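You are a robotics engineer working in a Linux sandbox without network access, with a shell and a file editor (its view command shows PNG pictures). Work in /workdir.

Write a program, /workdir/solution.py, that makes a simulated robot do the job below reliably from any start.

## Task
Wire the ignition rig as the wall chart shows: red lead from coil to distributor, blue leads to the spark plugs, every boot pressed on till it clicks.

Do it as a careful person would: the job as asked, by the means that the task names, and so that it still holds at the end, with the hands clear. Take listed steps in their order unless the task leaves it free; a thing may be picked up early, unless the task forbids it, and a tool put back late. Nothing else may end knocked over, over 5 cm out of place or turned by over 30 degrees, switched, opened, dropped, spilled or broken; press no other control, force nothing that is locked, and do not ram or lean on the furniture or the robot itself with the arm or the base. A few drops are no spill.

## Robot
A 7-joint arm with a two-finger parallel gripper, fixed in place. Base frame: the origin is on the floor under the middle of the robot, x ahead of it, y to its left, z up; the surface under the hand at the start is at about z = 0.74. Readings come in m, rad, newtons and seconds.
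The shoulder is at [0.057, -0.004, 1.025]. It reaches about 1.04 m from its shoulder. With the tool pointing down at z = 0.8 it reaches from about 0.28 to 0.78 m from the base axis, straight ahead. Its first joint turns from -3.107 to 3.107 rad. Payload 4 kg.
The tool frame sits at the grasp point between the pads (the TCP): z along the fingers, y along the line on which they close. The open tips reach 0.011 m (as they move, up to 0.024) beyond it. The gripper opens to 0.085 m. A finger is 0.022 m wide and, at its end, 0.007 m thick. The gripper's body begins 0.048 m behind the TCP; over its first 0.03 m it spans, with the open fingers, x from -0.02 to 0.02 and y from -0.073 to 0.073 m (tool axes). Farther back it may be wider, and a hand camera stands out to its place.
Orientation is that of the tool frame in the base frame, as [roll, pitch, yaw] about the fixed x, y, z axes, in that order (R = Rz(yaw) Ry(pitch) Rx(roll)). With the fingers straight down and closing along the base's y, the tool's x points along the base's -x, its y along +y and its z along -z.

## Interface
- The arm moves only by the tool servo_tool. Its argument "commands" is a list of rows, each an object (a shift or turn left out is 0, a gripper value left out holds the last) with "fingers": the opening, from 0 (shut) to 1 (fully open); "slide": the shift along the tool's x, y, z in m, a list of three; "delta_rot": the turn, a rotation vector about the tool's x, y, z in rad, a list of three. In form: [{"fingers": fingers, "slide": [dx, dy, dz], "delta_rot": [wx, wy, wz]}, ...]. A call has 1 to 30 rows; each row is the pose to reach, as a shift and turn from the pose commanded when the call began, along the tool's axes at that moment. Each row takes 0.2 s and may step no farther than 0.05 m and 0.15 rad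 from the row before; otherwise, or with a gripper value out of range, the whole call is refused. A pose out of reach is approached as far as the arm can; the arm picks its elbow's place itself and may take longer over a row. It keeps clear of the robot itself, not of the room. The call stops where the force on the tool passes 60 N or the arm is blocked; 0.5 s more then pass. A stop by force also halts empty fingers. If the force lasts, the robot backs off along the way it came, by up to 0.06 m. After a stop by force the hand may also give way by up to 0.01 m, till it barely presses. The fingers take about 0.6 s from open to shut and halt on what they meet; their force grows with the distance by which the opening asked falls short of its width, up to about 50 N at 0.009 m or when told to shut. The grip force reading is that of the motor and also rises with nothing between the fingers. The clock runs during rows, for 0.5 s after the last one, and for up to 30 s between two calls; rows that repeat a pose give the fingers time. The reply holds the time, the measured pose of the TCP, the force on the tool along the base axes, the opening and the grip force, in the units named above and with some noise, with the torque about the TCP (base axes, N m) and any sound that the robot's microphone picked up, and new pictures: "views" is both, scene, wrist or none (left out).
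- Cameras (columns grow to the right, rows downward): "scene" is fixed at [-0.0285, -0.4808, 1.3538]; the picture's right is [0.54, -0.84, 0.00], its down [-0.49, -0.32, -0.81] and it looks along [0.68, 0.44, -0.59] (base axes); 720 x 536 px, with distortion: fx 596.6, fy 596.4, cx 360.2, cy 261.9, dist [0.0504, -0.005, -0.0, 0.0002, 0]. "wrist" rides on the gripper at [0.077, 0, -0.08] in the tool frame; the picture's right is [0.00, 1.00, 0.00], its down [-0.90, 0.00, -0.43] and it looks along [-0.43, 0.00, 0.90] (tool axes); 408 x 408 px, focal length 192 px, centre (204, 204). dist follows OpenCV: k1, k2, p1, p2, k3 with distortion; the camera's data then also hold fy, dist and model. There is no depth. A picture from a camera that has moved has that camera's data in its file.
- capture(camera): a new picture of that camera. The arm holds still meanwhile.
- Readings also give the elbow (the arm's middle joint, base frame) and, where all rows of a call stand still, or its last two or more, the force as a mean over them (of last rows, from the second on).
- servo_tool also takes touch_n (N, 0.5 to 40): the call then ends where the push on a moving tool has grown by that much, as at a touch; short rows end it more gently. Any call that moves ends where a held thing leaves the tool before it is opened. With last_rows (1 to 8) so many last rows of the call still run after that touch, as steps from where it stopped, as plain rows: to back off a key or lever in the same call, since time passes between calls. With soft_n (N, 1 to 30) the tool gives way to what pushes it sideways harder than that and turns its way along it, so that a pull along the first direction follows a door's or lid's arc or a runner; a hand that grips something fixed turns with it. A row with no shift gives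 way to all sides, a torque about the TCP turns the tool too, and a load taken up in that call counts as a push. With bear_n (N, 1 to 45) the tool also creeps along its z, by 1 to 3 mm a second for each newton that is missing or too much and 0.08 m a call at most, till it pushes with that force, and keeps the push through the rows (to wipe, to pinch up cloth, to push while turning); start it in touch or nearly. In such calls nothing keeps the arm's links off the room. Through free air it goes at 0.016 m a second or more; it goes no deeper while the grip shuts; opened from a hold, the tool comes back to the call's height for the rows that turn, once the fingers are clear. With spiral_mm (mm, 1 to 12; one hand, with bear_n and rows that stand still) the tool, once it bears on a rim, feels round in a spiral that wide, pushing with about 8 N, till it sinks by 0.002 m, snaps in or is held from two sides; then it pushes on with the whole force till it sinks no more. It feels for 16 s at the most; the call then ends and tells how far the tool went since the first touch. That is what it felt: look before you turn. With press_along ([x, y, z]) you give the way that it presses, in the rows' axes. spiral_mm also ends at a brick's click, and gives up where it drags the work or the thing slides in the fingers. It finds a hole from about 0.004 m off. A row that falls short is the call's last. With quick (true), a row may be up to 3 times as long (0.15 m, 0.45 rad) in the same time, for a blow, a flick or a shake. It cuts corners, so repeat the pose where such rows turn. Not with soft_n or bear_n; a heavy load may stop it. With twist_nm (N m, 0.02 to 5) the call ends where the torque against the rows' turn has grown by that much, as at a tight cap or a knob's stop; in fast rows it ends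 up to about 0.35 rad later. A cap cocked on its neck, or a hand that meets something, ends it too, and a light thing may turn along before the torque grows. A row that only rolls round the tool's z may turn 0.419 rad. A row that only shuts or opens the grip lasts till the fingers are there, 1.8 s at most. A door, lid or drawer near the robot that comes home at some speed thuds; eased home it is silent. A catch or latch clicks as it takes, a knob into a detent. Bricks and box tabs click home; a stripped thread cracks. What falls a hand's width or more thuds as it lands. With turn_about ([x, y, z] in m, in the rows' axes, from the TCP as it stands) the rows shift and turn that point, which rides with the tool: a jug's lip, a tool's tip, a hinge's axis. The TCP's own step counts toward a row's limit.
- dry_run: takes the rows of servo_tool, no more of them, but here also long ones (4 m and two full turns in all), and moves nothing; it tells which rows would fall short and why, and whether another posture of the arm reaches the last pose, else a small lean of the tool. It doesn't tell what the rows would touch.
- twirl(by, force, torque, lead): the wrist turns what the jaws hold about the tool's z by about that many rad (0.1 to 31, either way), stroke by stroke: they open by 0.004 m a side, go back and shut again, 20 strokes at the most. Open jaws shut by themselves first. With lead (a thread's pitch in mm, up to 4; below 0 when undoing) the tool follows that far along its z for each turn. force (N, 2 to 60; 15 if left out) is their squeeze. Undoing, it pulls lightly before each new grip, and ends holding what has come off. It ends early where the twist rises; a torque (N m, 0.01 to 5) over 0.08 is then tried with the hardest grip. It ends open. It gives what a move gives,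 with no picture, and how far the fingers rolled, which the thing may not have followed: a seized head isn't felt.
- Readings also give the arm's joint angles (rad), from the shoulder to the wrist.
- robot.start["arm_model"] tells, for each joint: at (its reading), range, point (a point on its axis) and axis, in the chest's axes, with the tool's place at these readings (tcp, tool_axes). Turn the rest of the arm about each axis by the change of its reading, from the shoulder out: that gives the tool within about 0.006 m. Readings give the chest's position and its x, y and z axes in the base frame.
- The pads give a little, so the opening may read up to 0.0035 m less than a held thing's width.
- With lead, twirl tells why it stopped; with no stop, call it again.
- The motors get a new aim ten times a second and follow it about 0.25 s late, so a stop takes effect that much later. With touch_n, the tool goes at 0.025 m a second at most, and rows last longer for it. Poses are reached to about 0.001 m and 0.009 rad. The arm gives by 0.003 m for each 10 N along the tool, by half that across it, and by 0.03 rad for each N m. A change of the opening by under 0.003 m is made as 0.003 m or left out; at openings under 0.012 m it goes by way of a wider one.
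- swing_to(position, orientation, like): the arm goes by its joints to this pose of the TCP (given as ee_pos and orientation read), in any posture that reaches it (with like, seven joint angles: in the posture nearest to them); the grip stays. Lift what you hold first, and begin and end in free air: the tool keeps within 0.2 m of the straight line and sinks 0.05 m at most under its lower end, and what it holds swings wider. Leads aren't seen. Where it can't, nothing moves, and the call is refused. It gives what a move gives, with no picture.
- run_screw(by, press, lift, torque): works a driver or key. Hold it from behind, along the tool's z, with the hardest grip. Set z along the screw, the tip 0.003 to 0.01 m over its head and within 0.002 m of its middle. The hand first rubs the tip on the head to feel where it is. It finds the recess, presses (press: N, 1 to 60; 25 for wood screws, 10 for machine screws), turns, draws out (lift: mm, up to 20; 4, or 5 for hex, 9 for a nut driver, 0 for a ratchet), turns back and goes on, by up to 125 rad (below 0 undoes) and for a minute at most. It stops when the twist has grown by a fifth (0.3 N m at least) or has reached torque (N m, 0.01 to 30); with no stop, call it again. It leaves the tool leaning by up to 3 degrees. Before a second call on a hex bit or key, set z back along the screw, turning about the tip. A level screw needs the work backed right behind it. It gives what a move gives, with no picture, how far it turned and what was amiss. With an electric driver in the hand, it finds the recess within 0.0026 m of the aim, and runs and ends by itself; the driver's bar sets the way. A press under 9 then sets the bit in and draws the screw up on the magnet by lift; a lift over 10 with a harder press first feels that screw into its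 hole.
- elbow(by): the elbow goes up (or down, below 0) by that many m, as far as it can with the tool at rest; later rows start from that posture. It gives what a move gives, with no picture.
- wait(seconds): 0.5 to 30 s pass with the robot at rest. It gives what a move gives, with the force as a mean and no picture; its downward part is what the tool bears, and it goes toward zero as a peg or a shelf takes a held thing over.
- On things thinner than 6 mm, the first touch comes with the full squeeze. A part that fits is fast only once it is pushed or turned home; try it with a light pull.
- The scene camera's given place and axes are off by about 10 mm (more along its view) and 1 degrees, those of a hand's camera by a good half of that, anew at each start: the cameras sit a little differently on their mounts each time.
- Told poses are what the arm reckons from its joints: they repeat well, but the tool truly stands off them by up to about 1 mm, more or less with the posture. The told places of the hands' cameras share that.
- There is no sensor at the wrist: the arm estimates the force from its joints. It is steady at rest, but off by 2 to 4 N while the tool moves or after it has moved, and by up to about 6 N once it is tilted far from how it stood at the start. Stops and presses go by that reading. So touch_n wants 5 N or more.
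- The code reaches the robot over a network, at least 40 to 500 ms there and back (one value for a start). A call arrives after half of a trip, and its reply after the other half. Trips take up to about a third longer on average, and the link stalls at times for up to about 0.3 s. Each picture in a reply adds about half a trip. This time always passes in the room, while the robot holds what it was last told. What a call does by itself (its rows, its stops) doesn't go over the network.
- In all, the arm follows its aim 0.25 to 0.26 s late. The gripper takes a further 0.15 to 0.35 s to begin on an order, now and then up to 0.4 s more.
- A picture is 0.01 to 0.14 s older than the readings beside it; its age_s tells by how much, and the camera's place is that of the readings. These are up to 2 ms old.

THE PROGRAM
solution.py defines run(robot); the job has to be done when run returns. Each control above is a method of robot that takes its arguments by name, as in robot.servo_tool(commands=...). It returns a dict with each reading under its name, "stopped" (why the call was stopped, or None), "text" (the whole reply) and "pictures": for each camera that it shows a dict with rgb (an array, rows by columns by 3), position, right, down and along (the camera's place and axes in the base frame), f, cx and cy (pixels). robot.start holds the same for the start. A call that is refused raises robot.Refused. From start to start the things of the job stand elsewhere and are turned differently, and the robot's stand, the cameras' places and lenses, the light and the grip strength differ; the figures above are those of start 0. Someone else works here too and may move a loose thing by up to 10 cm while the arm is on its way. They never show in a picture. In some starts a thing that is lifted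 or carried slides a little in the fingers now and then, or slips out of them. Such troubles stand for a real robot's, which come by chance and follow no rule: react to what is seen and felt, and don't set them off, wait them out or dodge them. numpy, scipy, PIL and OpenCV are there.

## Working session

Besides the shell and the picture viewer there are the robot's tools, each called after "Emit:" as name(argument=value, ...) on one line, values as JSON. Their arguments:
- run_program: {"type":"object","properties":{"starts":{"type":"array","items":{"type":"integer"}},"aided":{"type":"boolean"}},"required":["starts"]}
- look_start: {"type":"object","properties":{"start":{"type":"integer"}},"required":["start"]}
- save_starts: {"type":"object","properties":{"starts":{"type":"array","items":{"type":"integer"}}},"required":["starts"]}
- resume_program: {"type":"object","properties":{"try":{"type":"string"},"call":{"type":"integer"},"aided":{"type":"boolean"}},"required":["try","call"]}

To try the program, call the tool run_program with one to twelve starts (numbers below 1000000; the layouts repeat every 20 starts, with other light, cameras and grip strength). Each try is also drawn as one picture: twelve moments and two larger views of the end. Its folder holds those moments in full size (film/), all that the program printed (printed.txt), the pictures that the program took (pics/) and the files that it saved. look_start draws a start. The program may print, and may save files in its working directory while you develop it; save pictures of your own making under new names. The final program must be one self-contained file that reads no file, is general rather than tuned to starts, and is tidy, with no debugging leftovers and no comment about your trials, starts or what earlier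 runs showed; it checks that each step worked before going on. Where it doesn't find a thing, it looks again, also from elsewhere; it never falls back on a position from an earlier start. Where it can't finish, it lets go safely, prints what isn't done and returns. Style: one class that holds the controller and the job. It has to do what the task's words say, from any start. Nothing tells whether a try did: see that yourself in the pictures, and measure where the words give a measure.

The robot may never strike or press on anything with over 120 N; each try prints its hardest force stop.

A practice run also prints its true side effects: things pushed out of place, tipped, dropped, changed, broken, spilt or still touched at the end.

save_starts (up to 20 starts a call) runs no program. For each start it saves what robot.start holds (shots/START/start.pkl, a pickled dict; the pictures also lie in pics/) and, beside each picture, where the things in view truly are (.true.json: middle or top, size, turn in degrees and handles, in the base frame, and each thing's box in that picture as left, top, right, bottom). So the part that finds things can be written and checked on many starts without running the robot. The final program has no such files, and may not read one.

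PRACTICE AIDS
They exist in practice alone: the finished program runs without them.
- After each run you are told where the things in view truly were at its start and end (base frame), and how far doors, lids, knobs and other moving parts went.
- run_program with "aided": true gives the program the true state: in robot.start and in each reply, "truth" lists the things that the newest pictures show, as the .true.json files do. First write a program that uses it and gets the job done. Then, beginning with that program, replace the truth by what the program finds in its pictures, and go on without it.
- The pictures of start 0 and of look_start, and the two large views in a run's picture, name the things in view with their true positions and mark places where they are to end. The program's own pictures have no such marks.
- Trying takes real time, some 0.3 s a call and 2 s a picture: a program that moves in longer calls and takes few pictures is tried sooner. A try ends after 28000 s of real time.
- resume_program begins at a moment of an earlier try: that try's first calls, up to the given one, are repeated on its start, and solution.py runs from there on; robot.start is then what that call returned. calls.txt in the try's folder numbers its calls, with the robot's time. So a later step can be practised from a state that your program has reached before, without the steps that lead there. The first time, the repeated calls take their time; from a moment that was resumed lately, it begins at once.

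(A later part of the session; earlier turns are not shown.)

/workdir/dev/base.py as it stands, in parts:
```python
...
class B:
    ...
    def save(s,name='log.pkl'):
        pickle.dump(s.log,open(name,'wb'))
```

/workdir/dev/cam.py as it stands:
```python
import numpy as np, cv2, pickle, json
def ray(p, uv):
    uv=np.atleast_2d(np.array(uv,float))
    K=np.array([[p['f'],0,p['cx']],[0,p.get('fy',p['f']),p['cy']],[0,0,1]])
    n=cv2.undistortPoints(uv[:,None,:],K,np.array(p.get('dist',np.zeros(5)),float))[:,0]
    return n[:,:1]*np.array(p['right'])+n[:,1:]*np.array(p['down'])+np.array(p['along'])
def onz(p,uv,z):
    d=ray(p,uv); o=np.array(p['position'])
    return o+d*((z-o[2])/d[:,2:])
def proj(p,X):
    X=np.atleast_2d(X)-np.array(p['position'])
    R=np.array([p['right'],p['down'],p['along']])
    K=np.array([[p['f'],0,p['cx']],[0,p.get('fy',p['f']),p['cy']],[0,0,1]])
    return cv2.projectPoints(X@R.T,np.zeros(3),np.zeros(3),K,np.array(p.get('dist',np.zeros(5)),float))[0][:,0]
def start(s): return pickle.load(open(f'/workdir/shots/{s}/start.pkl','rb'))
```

Emit:
run_program(starts=[0], aided=true)

```text
start 0: the program ran to its end; ended at 18 s after 10 calls; force stops 0; side effects: none; picture: runs/002_start0/film.png
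truly, at the start (base frame, m): red ignition lead middle [0.701, -0.231, 0.745]; red lead short boot middle [0.801, -0.114, 0.749], turned -42.0 degrees; red lead short boot middle [0.597, -0.345, 0.749], turned -42.0 degrees; blue ignition lead middle [0.622, -0.052, 0.749]; blue lead short boot middle [0.808, 0.072, 0.749], turned -60.0 degrees; blue lead long boot middle [0.436, -0.192, 0.757], turned -49.0 degrees; blue ignition lead middle [0.569, -0.183, 0.745]; blue lead short boot middle [0.734, -0.032, 0.749], turned -50.0 degrees; blue lead long boot middle [0.401, -0.345, 0.749], turned -44.0 degrees; blue ignition lead middle [0.601, -0.154, 0.749]; blue lead short boot middle [0.778, -0.016, 0.749], turned -52.0 degrees; blue lead long boot middle [0.408, -0.285, 0.749], turned 124.0 degrees; blue ignition lead middle [0.685, -0.217, 0.745]; blue lead short boot middle [0.824, -0.041, 0.749], turned -39.0 degrees; blue lead long boot middle [0.538, -0.398, 0.749], turned -39.0 degrees
truly, at the end (base frame, m): red ignition lead middle [0.701, -0.231, 0.745]; red lead short boot middle [0.801, -0.114, 0.749], turned -42.0 degrees; red lead short boot middle [0.597, -0.345, 0.749], turned -42.0 degrees; blue ignition lead middle [0.622, -0.052, 0.749]; blue lead short boot middle [0.808, 0.072, 0.749], turned -60.0 degrees; blue lead long boot middle [0.436, -0.192, 0.757], turned -49.0 degrees; blue ignition lead middle [0.569, -0.183, 0.745]; blue lead short boot middle [0.734, -0.032, 0.749], turned -50.0 degrees; blue lead long boot middle [0.401, -0.345, 0.749], turned -44.0 degrees; blue ignition lead middle [0.601, -0.154, 0.749]; blue lead short boot middle [0.778, -0.016, 0.749], turned -52.0 degrees; blue lead long boot middle [0.408, -0.285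, 0.749], turned 124.0 degrees; blue ignition lead middle [0.685, -0.217, 0.745]; blue lead short boot middle [0.824, -0.041, 0.749], turned -39.0 degrees; blue lead long boot middle [0.538, -0.398, 0.749], turned -39.0 degrees
d ignition lead', 'centre': [0.701, -0.231, 0.745], 'corners': [[0.793, -0.124, 0.749], [0.793, -0.124, 0.749], [0.606, -0.335, 0.749], [0.606, -0.335, 0.749]], 'top_z': 0.749}, {'name': 'red lead short boot', 'centre': [0.801, -0.114, 0.749], 'size': [0.019, 0.019, 0.028], 'yaw': -42.0, 'tilt': 90, 'foot_top_z': [0.736, 0.761]}, {'name': 'red lead short boot', 'centre': [0.597, -0.345, 0.749], 'size': [0.019, 0.019, 0.028], 'yaw': -42.0, 'tilt': 90, 'foot_top_z': [0.736, 0.761]}, {'name': 'blue ignition lead', 'centre': [0.622, -0.052, 0.749], 'corners': [[0.797, 0.065, 0.749], [0.453, -0.178, 0.757], [0.453, -0.178, 0.757], [0.797, 0.065, 0.749]], 'top_z': 0.757}, {'name': 'blue lead short boot', 'centre': [0.808, 0.072, 0.749], 'size': [0.019, 0.019, 0.028], 'yaw': -60.0, 'tilt': 90, 'foot_top_z': [0.736, 0.761]}, {'name': 'blue lead long boot', 'centre': [0.436, -0.192, 0.757], 'size': [0.019, 0.019, 0.046], 'yaw': -49.0, 'tilt': 90, 'foot_top_z': [0.744, 0.769]}, {'name': 'blue ignition lead', 'centre': [0.569, -0.183, 0.745], 'corners': [[0.724, -0.041, 0.749], [0.724, -0.041, 0.749], [0.417, -0.329, 0.749], [0.417, -0.329, 0.749]], 'top_z': 0.749}, {'name': 'blue lead short boot', 'centre': [0.734, -0.032, 0.749], 'size': [0.019, 0.019, 0.028], 'yaw': -50.0, 'tilt': 90, 'foot_top_z': [0.736, 0.761]}, {'name': 'blue lead long boot', 'centre': [0.401, -0.345, 0.749], 'size': [0.019, 0.019, 0.046], 'yaw': -44.0, 'tilt': 90, 'foot_top_z': [0.736, 0.761]}, {'name': 'blue ignition lead', 'centre': [0.601, -0.154, 0.749], 'corners': [[0.767, -0.024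, 0.749], [0.426, -0.272, 0.749], [0.426, -0.272, 0.749], [0.767, -0.024, 0.749]], 'top_z': 0.757}, {'name': 'blue lead short boot', 'centre': [0.778, -0.016, 0.749], 'size': [0.019, 0.019, 0.028], 'yaw': -52.0, 'tilt': 90, 'foot_top_z': [0.736, 0.761]}, {'name': 'blue lead long boot', 'centre': [0.408, -0.285, 0.749], 'size': [0.019, 0.019, 0.046], 'yaw': 124.0, 'tilt': 92, 'foot_top_z': [0.736, 0.762]}, {'name': 'blue ignition lead', 'centre': [0.685, -0.217, 0.745], 'corners': [[0.816, -0.051, 0.749], [0.816, -0.051, 0.749], [0.552, -0.381, 0.749], [0.552, -0.381, 0.749]], 'top_z': 0.749}, {'name': 'blue lead short boot', 'centre': [0.824, -0.041, 0.749], 'size': [0.019, 0.019, 0.028], 'yaw': -39.0, 'tilt': 90, 'foot_top_z': [0.736, 0.761]}, {'name': 'blue lead long boot', 'centre': [0.538, -0.398, 0.749], 'size': [0.019, 0.019, 0.046], 'yaw': -39.0, 'tilt': 90, 'foot_top_z': [0.736, 0.761]}], 'pictures': {}}
```

```bash
cd /workdir; ls runs/002_start0 runs/002_start0/*/; cut -c1-400 runs/002_start0/printed.txt; cat runs/002_start0/calls.txt | cut -c1-200
cat > dev/mont.py <<'EOF'
import sys,glob
from PIL import Image, ImageDraw
# usage: mont.py out scale cols files...
out,sc,cols=sys.argv[1],float(sys.argv[2]),int(sys.argv[3]); fs=sys.argv[4:]
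ims=[Image.open(f).convert('RGB') for f in fs]; ims=[i.resize((int(i.width*sc),int(i.height*sc)),Image.LANCZOS) for i in ims]
w=max(i.width for i in ims); h=max(i.height for i in ims)
M=Image.new('RGB',(w*cols,h*((len(ims)+cols-1)//cols)))
for k,i in enumerate(ims):
    ImageDraw.Draw(i).text((3,3),fs[k].split('/')[-1],fill=(255,255,0)); M.paste(i,((k%cols)*w,(k//cols)*h))
M.save(out)
EOF
python3 dev/mont.py /tmp/a.png 1.25 3 $(ls runs/002_start0/pics/*wrist.png | tail -8)
```

```text
runs/002_start0:
calls.txt
film
film.png
log.pkl
pics
printed.txt
solution.py

runs/002_start0/film/:
00_0s.png
01_6s.png
02_6s.png
03_6s.png
04_9s.png
05_11s.png
06_11s.png
07_13s.png
08_16s.png
09_17s.png
10_17s.png
11_18s.png

runs/002_start0/pics/:
000_scene.json
000_scene.png
000_wrist.json
000_wrist.png
001_wrist.json
001_wrist.png
002_wrist.json
002_wrist.png
003_wrist.json
003_wrist.png
005_scene.json
005_scene.png
006_scene.json
006_scene.png
006_wrist.json
006_wrist.png
007_scene.json
007_scene.png
007_wrist.json
007_wrist.png
008_scene.json
008_scene.png
008_wrist.json
008_wrist.png
009_scene.json
009_scene.png
009_wrist.json
009_wrist.png
010_scene.json
010_scene.png
010_wrist.json
010_wrist.png
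[-0.71337147 -0.70078609  0.        ] [ 0.70078609 -0.71337147  0.        ] [ 0.4943  -0.08355  0.     ]
move t=2.1 [ 0.6262 -0.003   0.9146] err [ 0.3  0.5 -0.1] 0.006 F [-1.8, 1.3, 0.0] gap 0.0852 q [-0.358, 1.117, -0.777, 0.698, 0.328, 1.773, 2.213] real 1.7
move t=4.3 [ 0.519  -0.1088  0.9139] err [ 0.1 -0.2 -0.8] 0.003 F [0.3, 1.7, -0.2] gap 0.0852 q [-0.712, 0.937, -0.81, 1.168, 0.326, 1.59, 2.339] real 1.4
move t=5.7 [ 0.4117 -0.213   0.9143] err [-0.2  0.7 -0.4] 0.006 F [0.3, 0.8, 0.2] gap 0.0852 q [-1.042, 0.852, -0.843, 1.381, 0.379, 1.552, 2.538] real 1.1
time_s: 5.7
ee_pos: [0.4117, -0.213, 0.9143]
orientation: [3.135, -0.443, 2.351]
contact_force: [0.3, 0.8, 0.2]
moment: [0.04, -0.04, -0.02]
finger_gap: 0.0852
gripper_force: 0.0
joint angles: [-1.042, 0.852, -0.843, 1.381, 0.379, 1.552, 2.538]
elbow: [0.211, -0.275, 1.306]
joints allow a turn about the tool's z of: [6.283, -1.047]
chest position: [-0.0001, 0.0, 1.0247]
chest axes: [[1.0, 0.0, 0.0], [0.0, 1.0, 0.0], [0.0, 0.0, 1.0]]
dict_keys(['stopped', 'text', 'taken', 'truth', 'pictures'])
move t=9.2 [ 0.3752 -0.1758  0.8858] err [ 8.9 -8.5  5.8] 0.216 F [0.8, 0.3, 1.3] gap 0.0852 q [-0.641, 0.234, -0.421, 2.531, 1.85, 0.394, 0.829] real 2.8
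move t=11.4 [ 0.4724 -0.0632  0.8809] err [-0.9 -1.1  0.9] 0.004 F [-0.4, 0.1, 0.2] gap 0.0852 q [-0.113, 0.548, -0.602, 2.377, 1.681, 1.007, 0.459] real 2.0
move t=12.8 [0.5586 0.0226 0.8787] err [-0.3  0.7 -1.3] 0.007 F [-0.1, 0.9, -1.1] gap 0.0852 q [0.052, 0.702, -0.613, 2.021, 1.508, 1.131, 0.667] real 1.6
grip 0.3 0.0252 0.1 [-0.3, -0.2, -1.0] [0.5594 0.0228 0.8793]
grip 0.0 0.0 37.9 [-0.3, -0.2, -1.0] [0.5594 0.0228 0.8792]
{'stopped': None, 'text': 'would fall short: row 1 (row 1: joint 4 at its end (1 is at the shoulder); short by 0.209 m and 0.0 rad; no clear posture reaches the last pose from here)', 'would fall short': 'row 1 (row 1: joint 4 at its end (1 is at the shoulder); short by 0.209 m and 0.0 rad; no clear posture reaches the last pose from here)', 'truth': [{'name': 'red ignition lead', 'centre': [0.701
1 2.1 s servo_tool
2 4.3 s servo_tool
3 5.7 s servo_tool
4 5.8 s capture
5 9.2 s servo_tool
6 11.4 s servo_tool
7 12.8 s servo_tool
8 15.6 s servo_tool
9 17.4 s servo_tool
10 17.5 s dry_run
```

View /tmp/a.png

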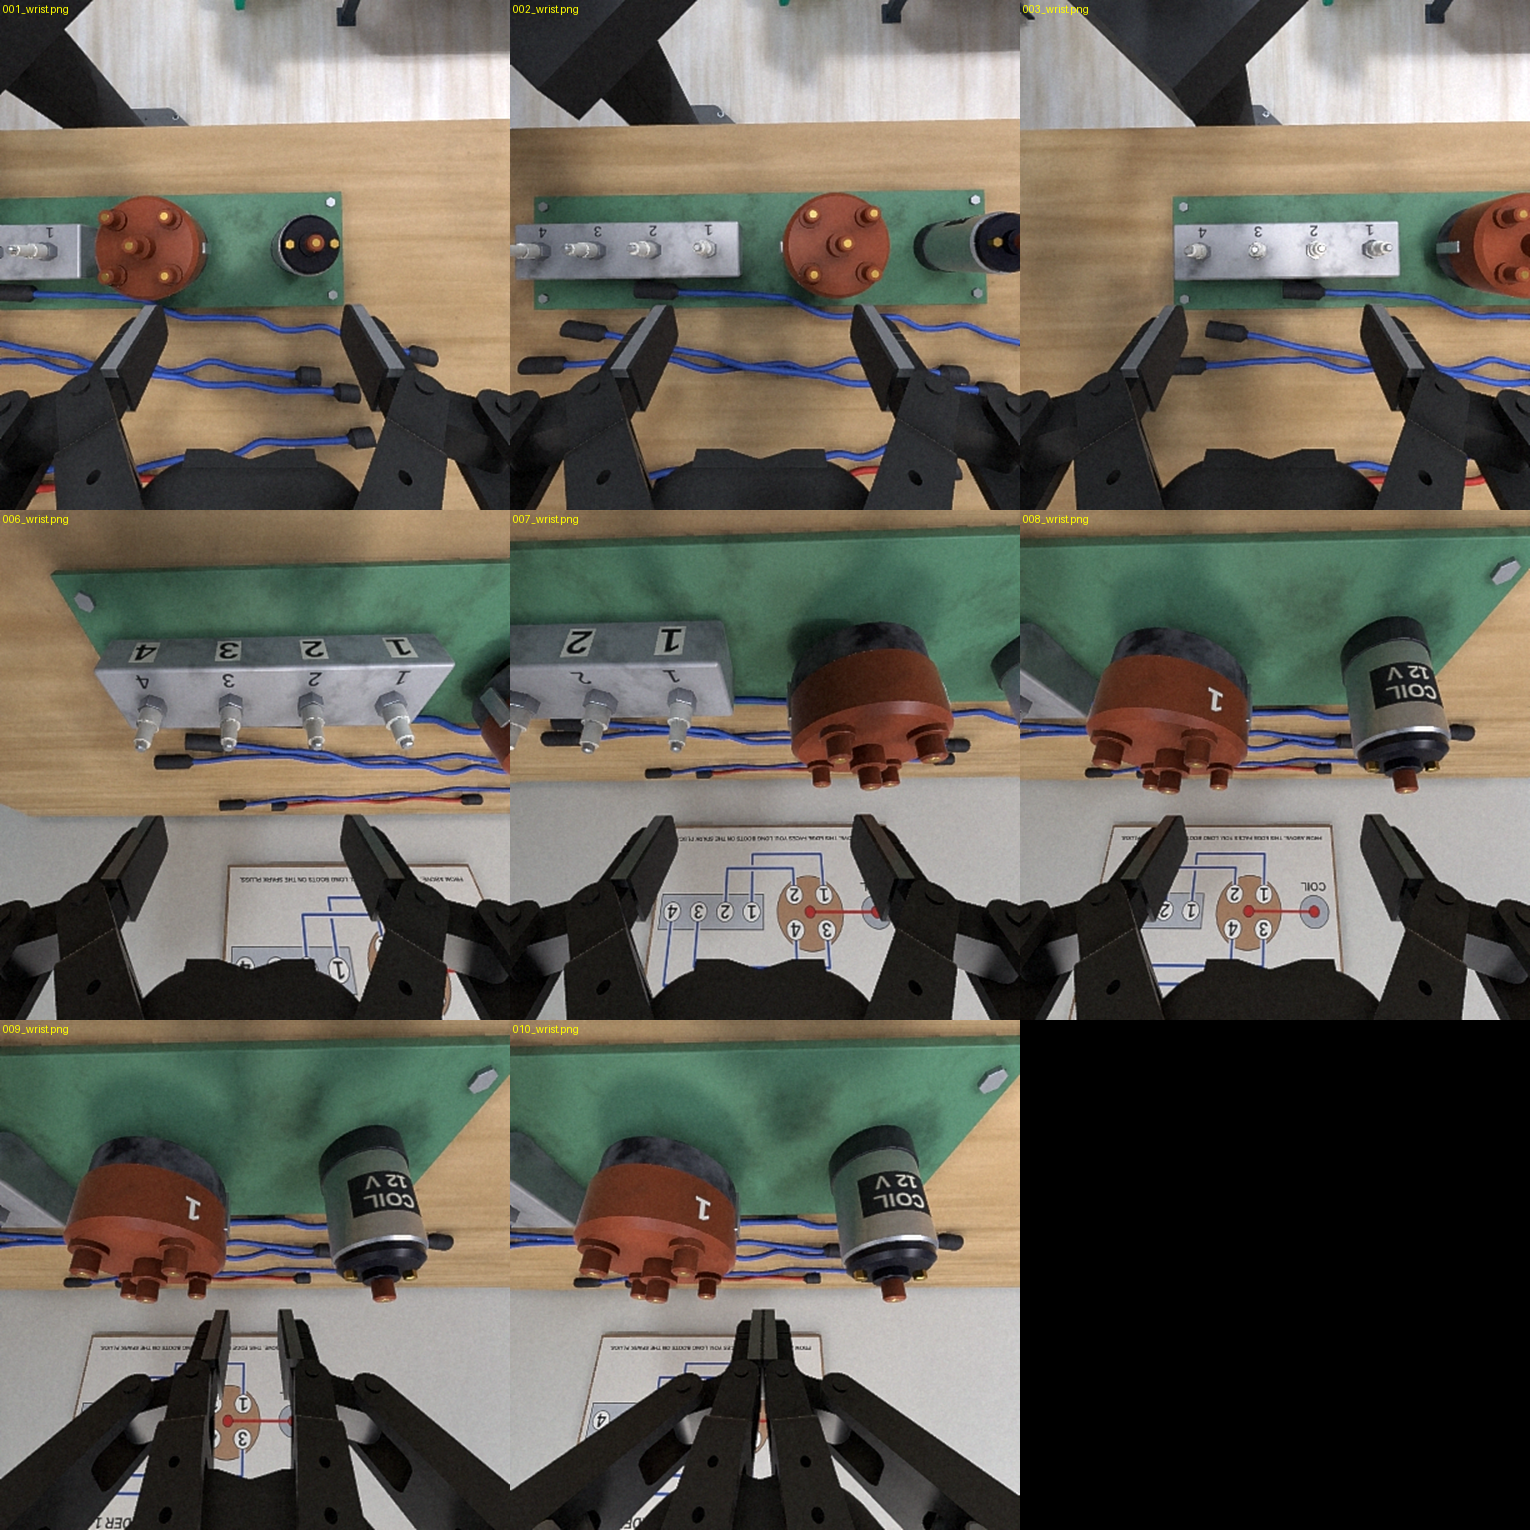

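```bash
cd /workdir; cat > dev/zoom.py <<'EOF'
import sys
from PIL import Image, ImageDraw
# zoom.py out scale  file:x0,y0,x1,y1 ...  (stacked vertically, ticks each 20 px)
out,sc=sys.argv[1],int(sys.argv[2]); ims=[]
for a in sys.argv[3:]:
    f,b=a.split(':'); b=[int(x) for x in b.split(',')]
    im=Image.open(f).convert('RGB').crop(b); im=im.resize((im.width*sc,im.height*sc),Image.BICUBIC); d=ImageDraw.Draw(im)
    for x in range((b[0]+19)//20*20,b[2],20): X=(x-b[0]+.5)*sc; d.line([X,0,X,6],fill=(255,255,0)); d.text((X+2,4),str(x),fill=(255,255,0))
    for y in range((b[1]+19)//20*20,b[3],20): Y=(y-b[1]+.5)*sc; d.line([0,Y,6,Y],fill=(255,255,0)); d.text((8,Y-5),str(y),fill=(255,255,0))
    ims.append(im)
M=Image.new('RGB',(max(i.width for i in ims),sum(i.height for i in ims))); y=0
for i in ims: M.paste(i,(0,y)); y+=i.height
M.save(out)
EOF
P=runs/002_start0/pics; python3 dev/zoom.py /tmp/a.png 4 $P/002_wrist.png:0,140,408,260 $P/007_wrist.png:0,80,408,240
```

```text
(no output)
```

View /tmp/a.png

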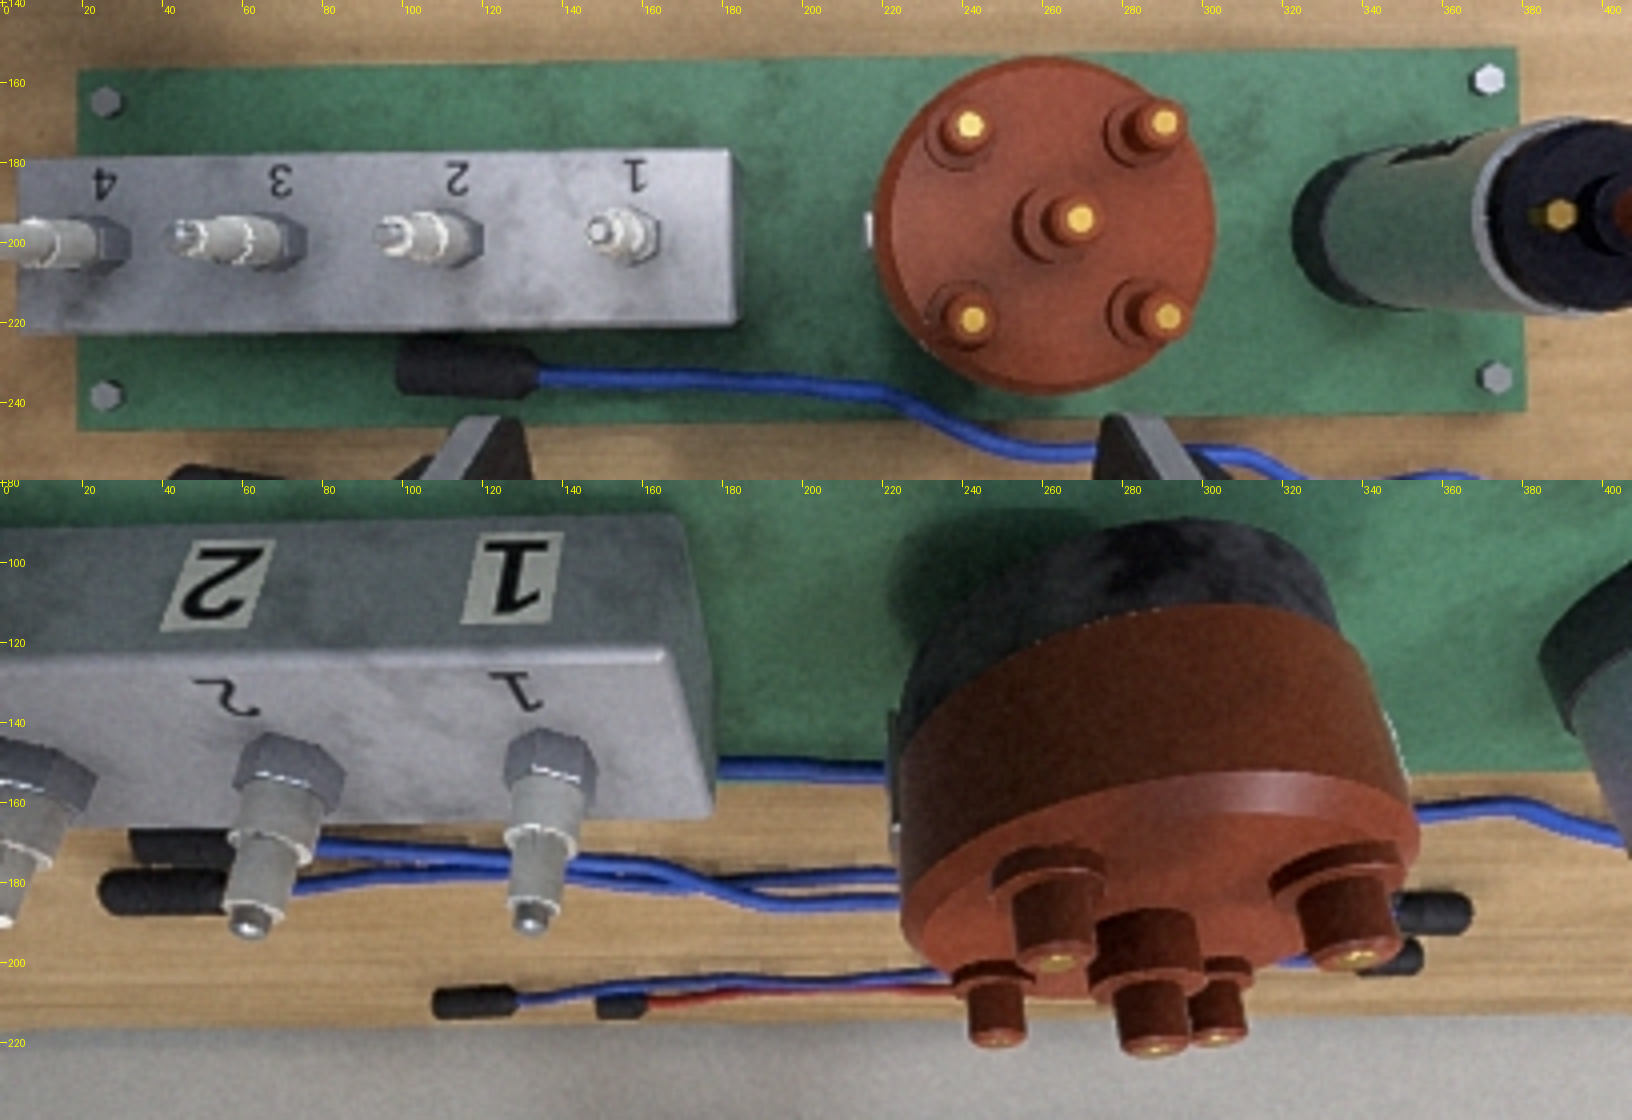

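```bash
cd /workdir/dev; cat > coarse.py <<'EOF'
from cam import *
def classes(rgb):
    f=cv2.GaussianBlur(rgb.astype(np.float32),(0,0),0.7)+3
    r,g,b=f[...,0],f[...,1],f[...,2]
    green=(g>1.17*r)&(g>1.08*b)&(g>25)
    red=(r>1.65*g)&(r>1.8*b)&(r>40)
    return green,red
def find(pics):
    # board points
    step=0.005
    xs=np.arange(-0.6,1.2,step); ys=np.arange(-1.0,1.0,step)
    G=np.stack(np.meshgrid(xs,ys,indexing='ij'),-1).reshape(-1,2)
    maps=[]
    for k,z in ((0,0.748),(1,0.82)):
        m=np.zeros(len(G),np.float32)
        for p in pics:
            X=np.c_[G,np.full(len(G),z)]
            uv=np.round(proj(p,X)).astype(int); h,w=p['rgb'].shape[:2]
            d=(X-p['position'])@p['along']; 
            ok=(d>0.6*np.linalg.norm(X-p['position'],axis=1))&(uv[:,0]>=0)&(uv[:,0]<w)&(uv[:,1]>=0)&(uv[:,1]<h)
            m[ok]=np.maximum(m[ok],classes(p['rgb'])[k][uv[ok,1],uv[ok,0]])
        maps.append(m.reshape(len(xs),len(ys)))
    best=(-1e9,)
    n=62; t=np.stack(np.meshgrid(*[np.arange(-n,n+1)*step]*2,indexing='ij'),-1)
    for yaw in np.radians(np.arange(0,360,2)):
        u=t@[np.cos(yaw),np.sin(yaw)]; v=t@[-np.sin(yaw),np.cos(yaw)]
        kg=np.where((abs(u)<0.26)&(abs(v)<0.065),1,np.where((abs(u)<0.29)&(abs(v)<0.1),-1,0)).astype(np.float32)
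        kr=(np.hypot(u+0.06,v)<0.042).astype(np.float32)*2
        sc=cv2.filter2D(maps[0],-1,kg)+cv2.filter2D(maps[1],-1,kr)
        i,j=np.unravel_index(sc.argmax(),sc.shape)
        if sc[i,j]>best[0]: best=(sc[i,j],xs[i],ys[j],yaw)
    return best
if __name__=='__main__':
    import time; out=[]
    for s in range(20):
        d=start(s); t=time.time()
        a=find([d['pictures']['scene']]); b=find([d['pictures']['wrist']])
        print(s,np.round(a[:3],3),round(np.degrees(a[3])),'|',np.round(b[:3],3),round(np.degrees(b[3])),round(time.time()-t,1)); out.append(a)
    np.save('coarse.npy',np.array(out))
EOF
python3 coarse.py
```

```text
0 [ 1.536e+03  4.850e-01 -9.000e-02] 224 | [ 1.562e+03  4.900e-01 -8.000e-02] 226 3.4
1 [ 1.899e+03  3.500e-01 -3.300e-01] 180 | [ 1.606e+03  3.300e-01 -3.550e-01] 180 3.5
2 [ 1.593e+03  4.450e-01 -1.000e-01] 224 | [ 1.617e+03  4.500e-01 -1.200e-01] 224 3.4
3 [ 1.679e+03  4.800e-01 -7.000e-02] 226 | [ 1.086e+03  4.700e-01 -8.500e-02] 226 3.5
4 [ 1.594e+03  3.250e-01 -3.450e-01] 180 | [ 1.512e+03  3.350e-01 -3.500e-01] 180 3.5
5 [ 1.512e+03  2.950e-01 -3.600e-01] 180 | [ 1.174e+03  3.000e-01 -3.350e-01] 174 3.5
6 [ 1.807e+03  5.100e-01 -7.000e-02] 226 | [ 1.58e+03  5.10e-01 -5.00e-02] 226 3.6
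7 [1.685e+03 3.350e-01 2.800e-01] 270 | [1.745e+03 3.550e-01 2.800e-01] 270 3.6
8 [1.735e+03 3.400e-01 3.850e-01] 270 | [1.672e+03 3.500e-01 3.850e-01] 270 3.3
9 [ 1.823e+03  6.050e-01 -4.000e-02] 224 | [ 1.528e+03  5.850e-01 -3.000e-02] 224 3.4
10 [ 1.61e+03  5.05e-01 -9.00e-02] 226 | [ 1.503e+03  4.850e-01 -7.500e-02] 224 3.4
11 [1.67e+03 3.45e-01 2.85e-01] 270 | [1.456e+03 3.450e-01 2.950e-01] 270 3.3
12 [ 1.764e+03  5.350e-01 -4.500e-02] 224 | [ 1.671e+03  5.250e-01 -5.000e-02] 226 3.3
13 [ 1.78e+03  5.70e-01 -8.00e-02] 226 | [ 1.68e+03  5.55e-01 -8.00e-02] 224 3.2
14 [ 1.72e+03  5.55e-01 -1.50e-02] 226 | [ 1.372e+03  5.500e-01 -1.500e-02] 224 3.2
15 [ 1.734e+03  3.400e-01 -2.850e-01] 182 | [ 1.233e+03  4.600e-01 -2.900e-01] 2 3.2
16 [ 1.738e+03  5.300e-01 -1.000e-01] 224 | [ 1.733e+03  5.450e-01 -7.500e-02] 226 3.2
17 [ 1.872e+03  5.300e-01 -1.500e-02] 224 | [ 1.835e+03  5.150e-01 -5.000e-02] 226 3.2
18 [ 1.695e+03  5.950e-01 -2.500e-02] 226 | [ 1.597e+03  5.800e-01 -5.000e-02] 226 3.2
19 [ 1.548e+03  5.450e-01 -1.000e-01] 226 | [ 1.409e+03  5.400e-01 -9.000e-02] 226 3.2/workdir/dev/coarse.py:18: RuntimeWarning: invalid value encountered in cast
  uv=np.round(proj(p,X)).astype(int); h,w=p['rgb'].shape[:2]
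```

```bash
cd /workdir/dev; cat > kin.py <<'EOF'
import numpy as np
from scipy.spatial.transform import Rotation as Rot
def skew(a): return np.array([[0,-a[2],a[1]],[a[2],0,-a[0]],[-a[1],a[0],0.]])
class Kin:
    def __init__(s,start):
        m=start['arm_model']; C=np.array(start['chest axes']).T; o=np.array(start['chest position'])
        s.at=np.array(m['at']); s.lim=np.array(m['range'])
        s.pt=np.array(m['point'])@C.T+o; ax=np.array(m['axis'])@C.T; s.ax=ax/np.linalg.norm(ax,axis=1)[:,None]
        s.tcp=C@m['tcp']+o; s.R0=Rot.from_matrix(C@np.array(m['tool_axes']).T).as_matrix()
        s.K=[skew(a) for a in s.ax]; s.K2=[k@k for k in s.K]
    def fk(s,q):
        R=np.eye(3); t=np.zeros(3); P=np.zeros((7,3)); A=np.zeros((7,3))
        for i in range(7):
            P[i]=R@s.pt[i]+t; A[i]=R@s.ax[i]; d=q[i]-s.at[i]
            R=R@(np.eye(3)+np.sin(d)*s.K[i]+(1-np.cos(d))*s.K2[i]); t=P[i]-R@s.pt[i]
        return R@s.tcp+t,R@s.R0,P,A
    def ik(s,p,R,q,it=30):
        q=np.array(q,float)
        for _ in range(it):
            p1,R1,P,A=s.fk(q); e=np.r_[p-p1,0.3*Rot.from_matrix(R@R1.T).as_rotvec()]
            n=np.linalg.norm(e)
            if n<3e-4: break
            e*=min(1,0.06/n)
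            J=np.r_[np.cross(A,p1-P).T,0.3*A.T]
            dq=J.T@np.linalg.solve(J@J.T+1e-4*np.eye(6),e)
            free=~(((q+dq<s.lim[:,0]))|((q+dq>s.lim[:,1])))
            if not free.all():
                J=J*free; dq=J.T@np.linalg.solve(J@J.T+1e-4*np.eye(6),e)
            q=np.clip(q+dq,s.lim[:,0],s.lim[:,1])
        return q,n
EOF
python3 -c "
from kin import *; import pickle
L=pickle.load(open('../runs/002_start0/log.pkl','rb')); k=Kin(L[0])
print(np.round(k.fk(np.zeros(7))[2],4),np.round(k.fk(np.zeros(7))[3],3),k.fk(np.zeros(7))[:2])
q=np.array(L[0]['joint angles'])
for r in L[1:]:
    if 'ee_pos' not in r: continue
    p,R,P,A=k.fk(r['joint angles']); R1=Rot.from_euler('xyz',r['orientation']).as_matrix()
    p0,R0=k.fk(q)[:2]; w=Rot.from_matrix(R1@R0.T).as_rotvec()
    for f in np.linspace(0,1,15): q,n=k.ik(p0+f*(r['ee_pos']-p0),Rot.from_rotvec(f*w).as_matrix()@R0,q)
    print(np.round(p-r['ee_pos'],4),np.round(q-r['joint angles'],2),round(n,4)); q=np.array(r['joint angles'])
print(L[1].keys())
"
```

```text
[[ 5.9900e-02  0.0000e+00  8.9630e-01]
 [ 5.9900e-02 -5.3000e-03  1.0247e+00]
 [ 5.9900e-02 -1.1800e-02  1.2351e+00]
 [ 5.9900e-02 -5.4000e-03  1.4455e+00]
 [ 5.9900e-02  1.0000e-03  1.6539e+00]
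 [ 5.9900e-02  1.1000e-03  1.7598e+00]
 [ 5.9800e-02  1.4000e-03  1.9273e+00]] [[ 0.  0.  1.]
 [-0.  1.  0.]
 [ 0.  0. -1.]
 [-0.  1.  0.]
 [ 0.  0. -1.]
 [-0.  1.  0.]
 [ 0.  0. -1.]] (array([5.97109296e-02, 1.41394156e-03, 2.06928967e+00]), array([[-9.99999923e-01,  3.81894533e-04, -8.63656340e-05],
       [-3.81888417e-04, -9.99999925e-01, -7.08186405e-05],
       [-8.63926727e-05, -7.07856531e-05,  9.99999994e-01]]))
[-0.      0.0005  0.0002] [-0.    0.   -0.01 -0.    0.01  0.   -0.  ] 0.0
[0.0002 0.0002 0.0001] [-0.    0.   -0.01  0.    0.    0.   -0.01] 0.0001
[-0.0004  0.0004 -0.0003] [ 0.01 -0.01  0.02 -0.   -0.01 -0.    0.01] 0.0001
[-0.0008  0.     -0.0001] [ 0.02 -0.    0.02 -0.    0.   -0.01 -0.  ] 0.0003
[-0.0003  0.0007 -0.0002] [ 0.02 -0.01  0.03  0.    0.   -0.02 -0.  ] 0.0
[-0.0002  0.0003 -0.0004] [ 0.01 -0.    0.01  0.   -0.   -0.01 -0.  ] 0.0001
[0.0001 0.0009 0.    ] [-0.  0. -0.  0.  0.  0. -0.] 0.0003
[0.0001 0.0009 0.0001] [-0.  0.  0.  0.  0.  0. -0.] 0.0003
dict_keys(['stopped', 'text', 'time_s', 'ee_pos', 'orientation', 'contact_force', 'moment', 'finger_gap', 'gripper_force', 'joint angles', 'elbow', "joints allow a turn about the tool's z of", 'chest position', 'chest axes', 'truth', 'pictures'])
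```

```bash
cd /workdir; cat > dev/base.py <<'EOF'
import numpy as np, cv2, pickle, time
from scipy.spatial.transform import Rotation as Rot
Z=np.array([0,0,1.])
def unit(v): v=np.array(v,float); return v/np.linalg.norm(v)
def hd(a): return np.array([np.cos(a),np.sin(a),0.])
def wrap(a): return (a+np.pi)%(2*np.pi)-np.pi
def ori(psi,tau):
    h=hd(psi); z=np.sin(tau)*h-np.cos(tau)*Z; x=np.cos(tau)*h+np.sin(tau)*Z
    return np.column_stack([x,np.cross(z,x),z])
class B:
    def __init__(s,robot):
        s.r=robot; s.log=[]; s.psi=None; s.take(robot.start)
    def take(s,rep):
        s.last=rep; s.p=np.array(rep['ee_pos']); s.R=Rot.from_euler('xyz',rep['orientation']).as_matrix()
        h=np.cross(Z,s.R[:,1]); a=np.arctan2(h[1],h[0]); q=rep['joint angles']
        ref=np.arctan2(s.p[1],s.p[0])+q[6] if s.psi is None else s.psi
        s.psi=ref+wrap(a-ref); s.tau=np.arctan2(s.R[:,2]@hd(a),-s.R[2,2])
        s.log.append(rep); return rep
    def move(s,p,psi=None,tau=None,step=0.04,turn=0.12,g=None,hold=0,**kw):
        p=np.array(p,float)
        if psi is None: psi=s.psi
        else: az=np.arctan2(p[1],p[0]); psi=az+wrap(psi-az)
        tau=s.tau if tau is None else tau
        t=time.time()
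        while True:
            n=max(1,int(np.ceil(max(np.linalg.norm(p-s.p)/step,np.hypot(psi-s.psi,tau-s.tau)/turn))))
            rows=[]
            for i in range(1,min(n,22)+1):
                f=i/n; ps=s.psi+f*(psi-s.psi)
                r={'slide':list(s.R.T@(p-s.p)*f),'delta_rot':list(Rot.from_matrix(s.R.T@ori(ps,s.tau+f*(tau-s.tau))).as_rotvec())}
                if g is not None: r['fingers']=g
                rows.append(r)
            if n<=22: rows+=[rows[-1]]*hold
            k=dict(kw)
            if n>22: k.pop('views',None)
            rep=s.r.servo_tool(commands=rows,**k); s.psi=ps if not rep['stopped'] else s.psi; s.take(rep)
            if rep['stopped']: print('STOP',rep['stopped'])
            if n<=22 or rep['stopped']: break
        s.say('move',np.round(1000*(s.p-p),1),round(Rot.from_matrix(s.R.T@ori(psi,tau)).magnitude(),3))
        return rep
    def say(s,*a):
        rep=s.last; extra={k:v for k,v in rep.items() if k not in ('stopped','text','time_s','ee_pos','orientation','contact_force','moment','finger_gap','gripper_force','joint angles','elbow',"joints allow a turn about the tool's z of",'chest position','chest axes','truth','pictures')}
        print(len(s.log)-1,'t=%.1f'%rep['time_s'],*a,np.round(s.p,4),'F',rep['contact_force'],'M',rep['moment'],'gap',rep['finger_gap'],'q',np.round(rep['joint angles'],2),extra or '')
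    def grip(s,g,n=1,**kw):
        rep=s.take(s.r.servo_tool(commands=[{'fingers':g}]*n,**kw)); s.say('grip',g,rep['gripper_force']); return rep
    def shot(s,c='wrist'):
        rep=s.r.capture(camera=c); s.log.append(rep); return rep
    def save(s,name='log.pkl'):
        pickle.dump(s.log,open(name,'wb'))
    def cam_at(s,pos,psi,tau=0.445,**kw):
        return s.move(pos-ori(psi,tau)@np.array([0.077,0,-0.08]),psi,tau,hold=2,views='wrist',**kw)
EOF
python3 - <<'EOF'
src=open('dev/base.py').read()
cam=open('dev/cam.py').read().split('def start')[0]
co=open('dev/coarse.py').read().split("if __name__")[0].replace('from cam import *','')
open('dev/lib.py','w').write(src+cam+co)
EOF
cat > dev/e2.py <<'EOF'
def run(robot):
    b=B(robot)
    try:
        _,x,y,yaw=find([robot.start['pictures']['scene']])
        u=hd(yaw); v=np.cross(Z,u); o=np.array([x,y,0]); P=lambda a,c,z:o+a*u+c*v+z*Z
        print(x,y,yaw)
        b.take(robot.elbow(by=0.3)); b.say('elbow')
        d=np.radians
        for a,c,z,psi,tau in [(0.1,0,1.1,90,25),(-0.1,0,1.05,90,25),(0.15,0.0,1.02,90,25),(0.15,0.0,1.02,30,25),(0,0,1.05,0,15),(-0.12,0,1.02,45,25),(-0.13,0,1.02,135,25),(-0.1,0,1.02,180,25),(-0.1,0,1.02,225,25),(0.05,0,1.05,180,25),(0.15,0,1.0,135,25),(0.15,0.1,0.96,90,-15),(-0.08,0.1,0.98,90,-15)]:
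            b.cam_at(P(a,c,z),yaw+d(psi),d(tau))
    finally:
        b.save()
EOF
cat dev/lib.py dev/e2.py > solution.py
```

```text
(no output)
```

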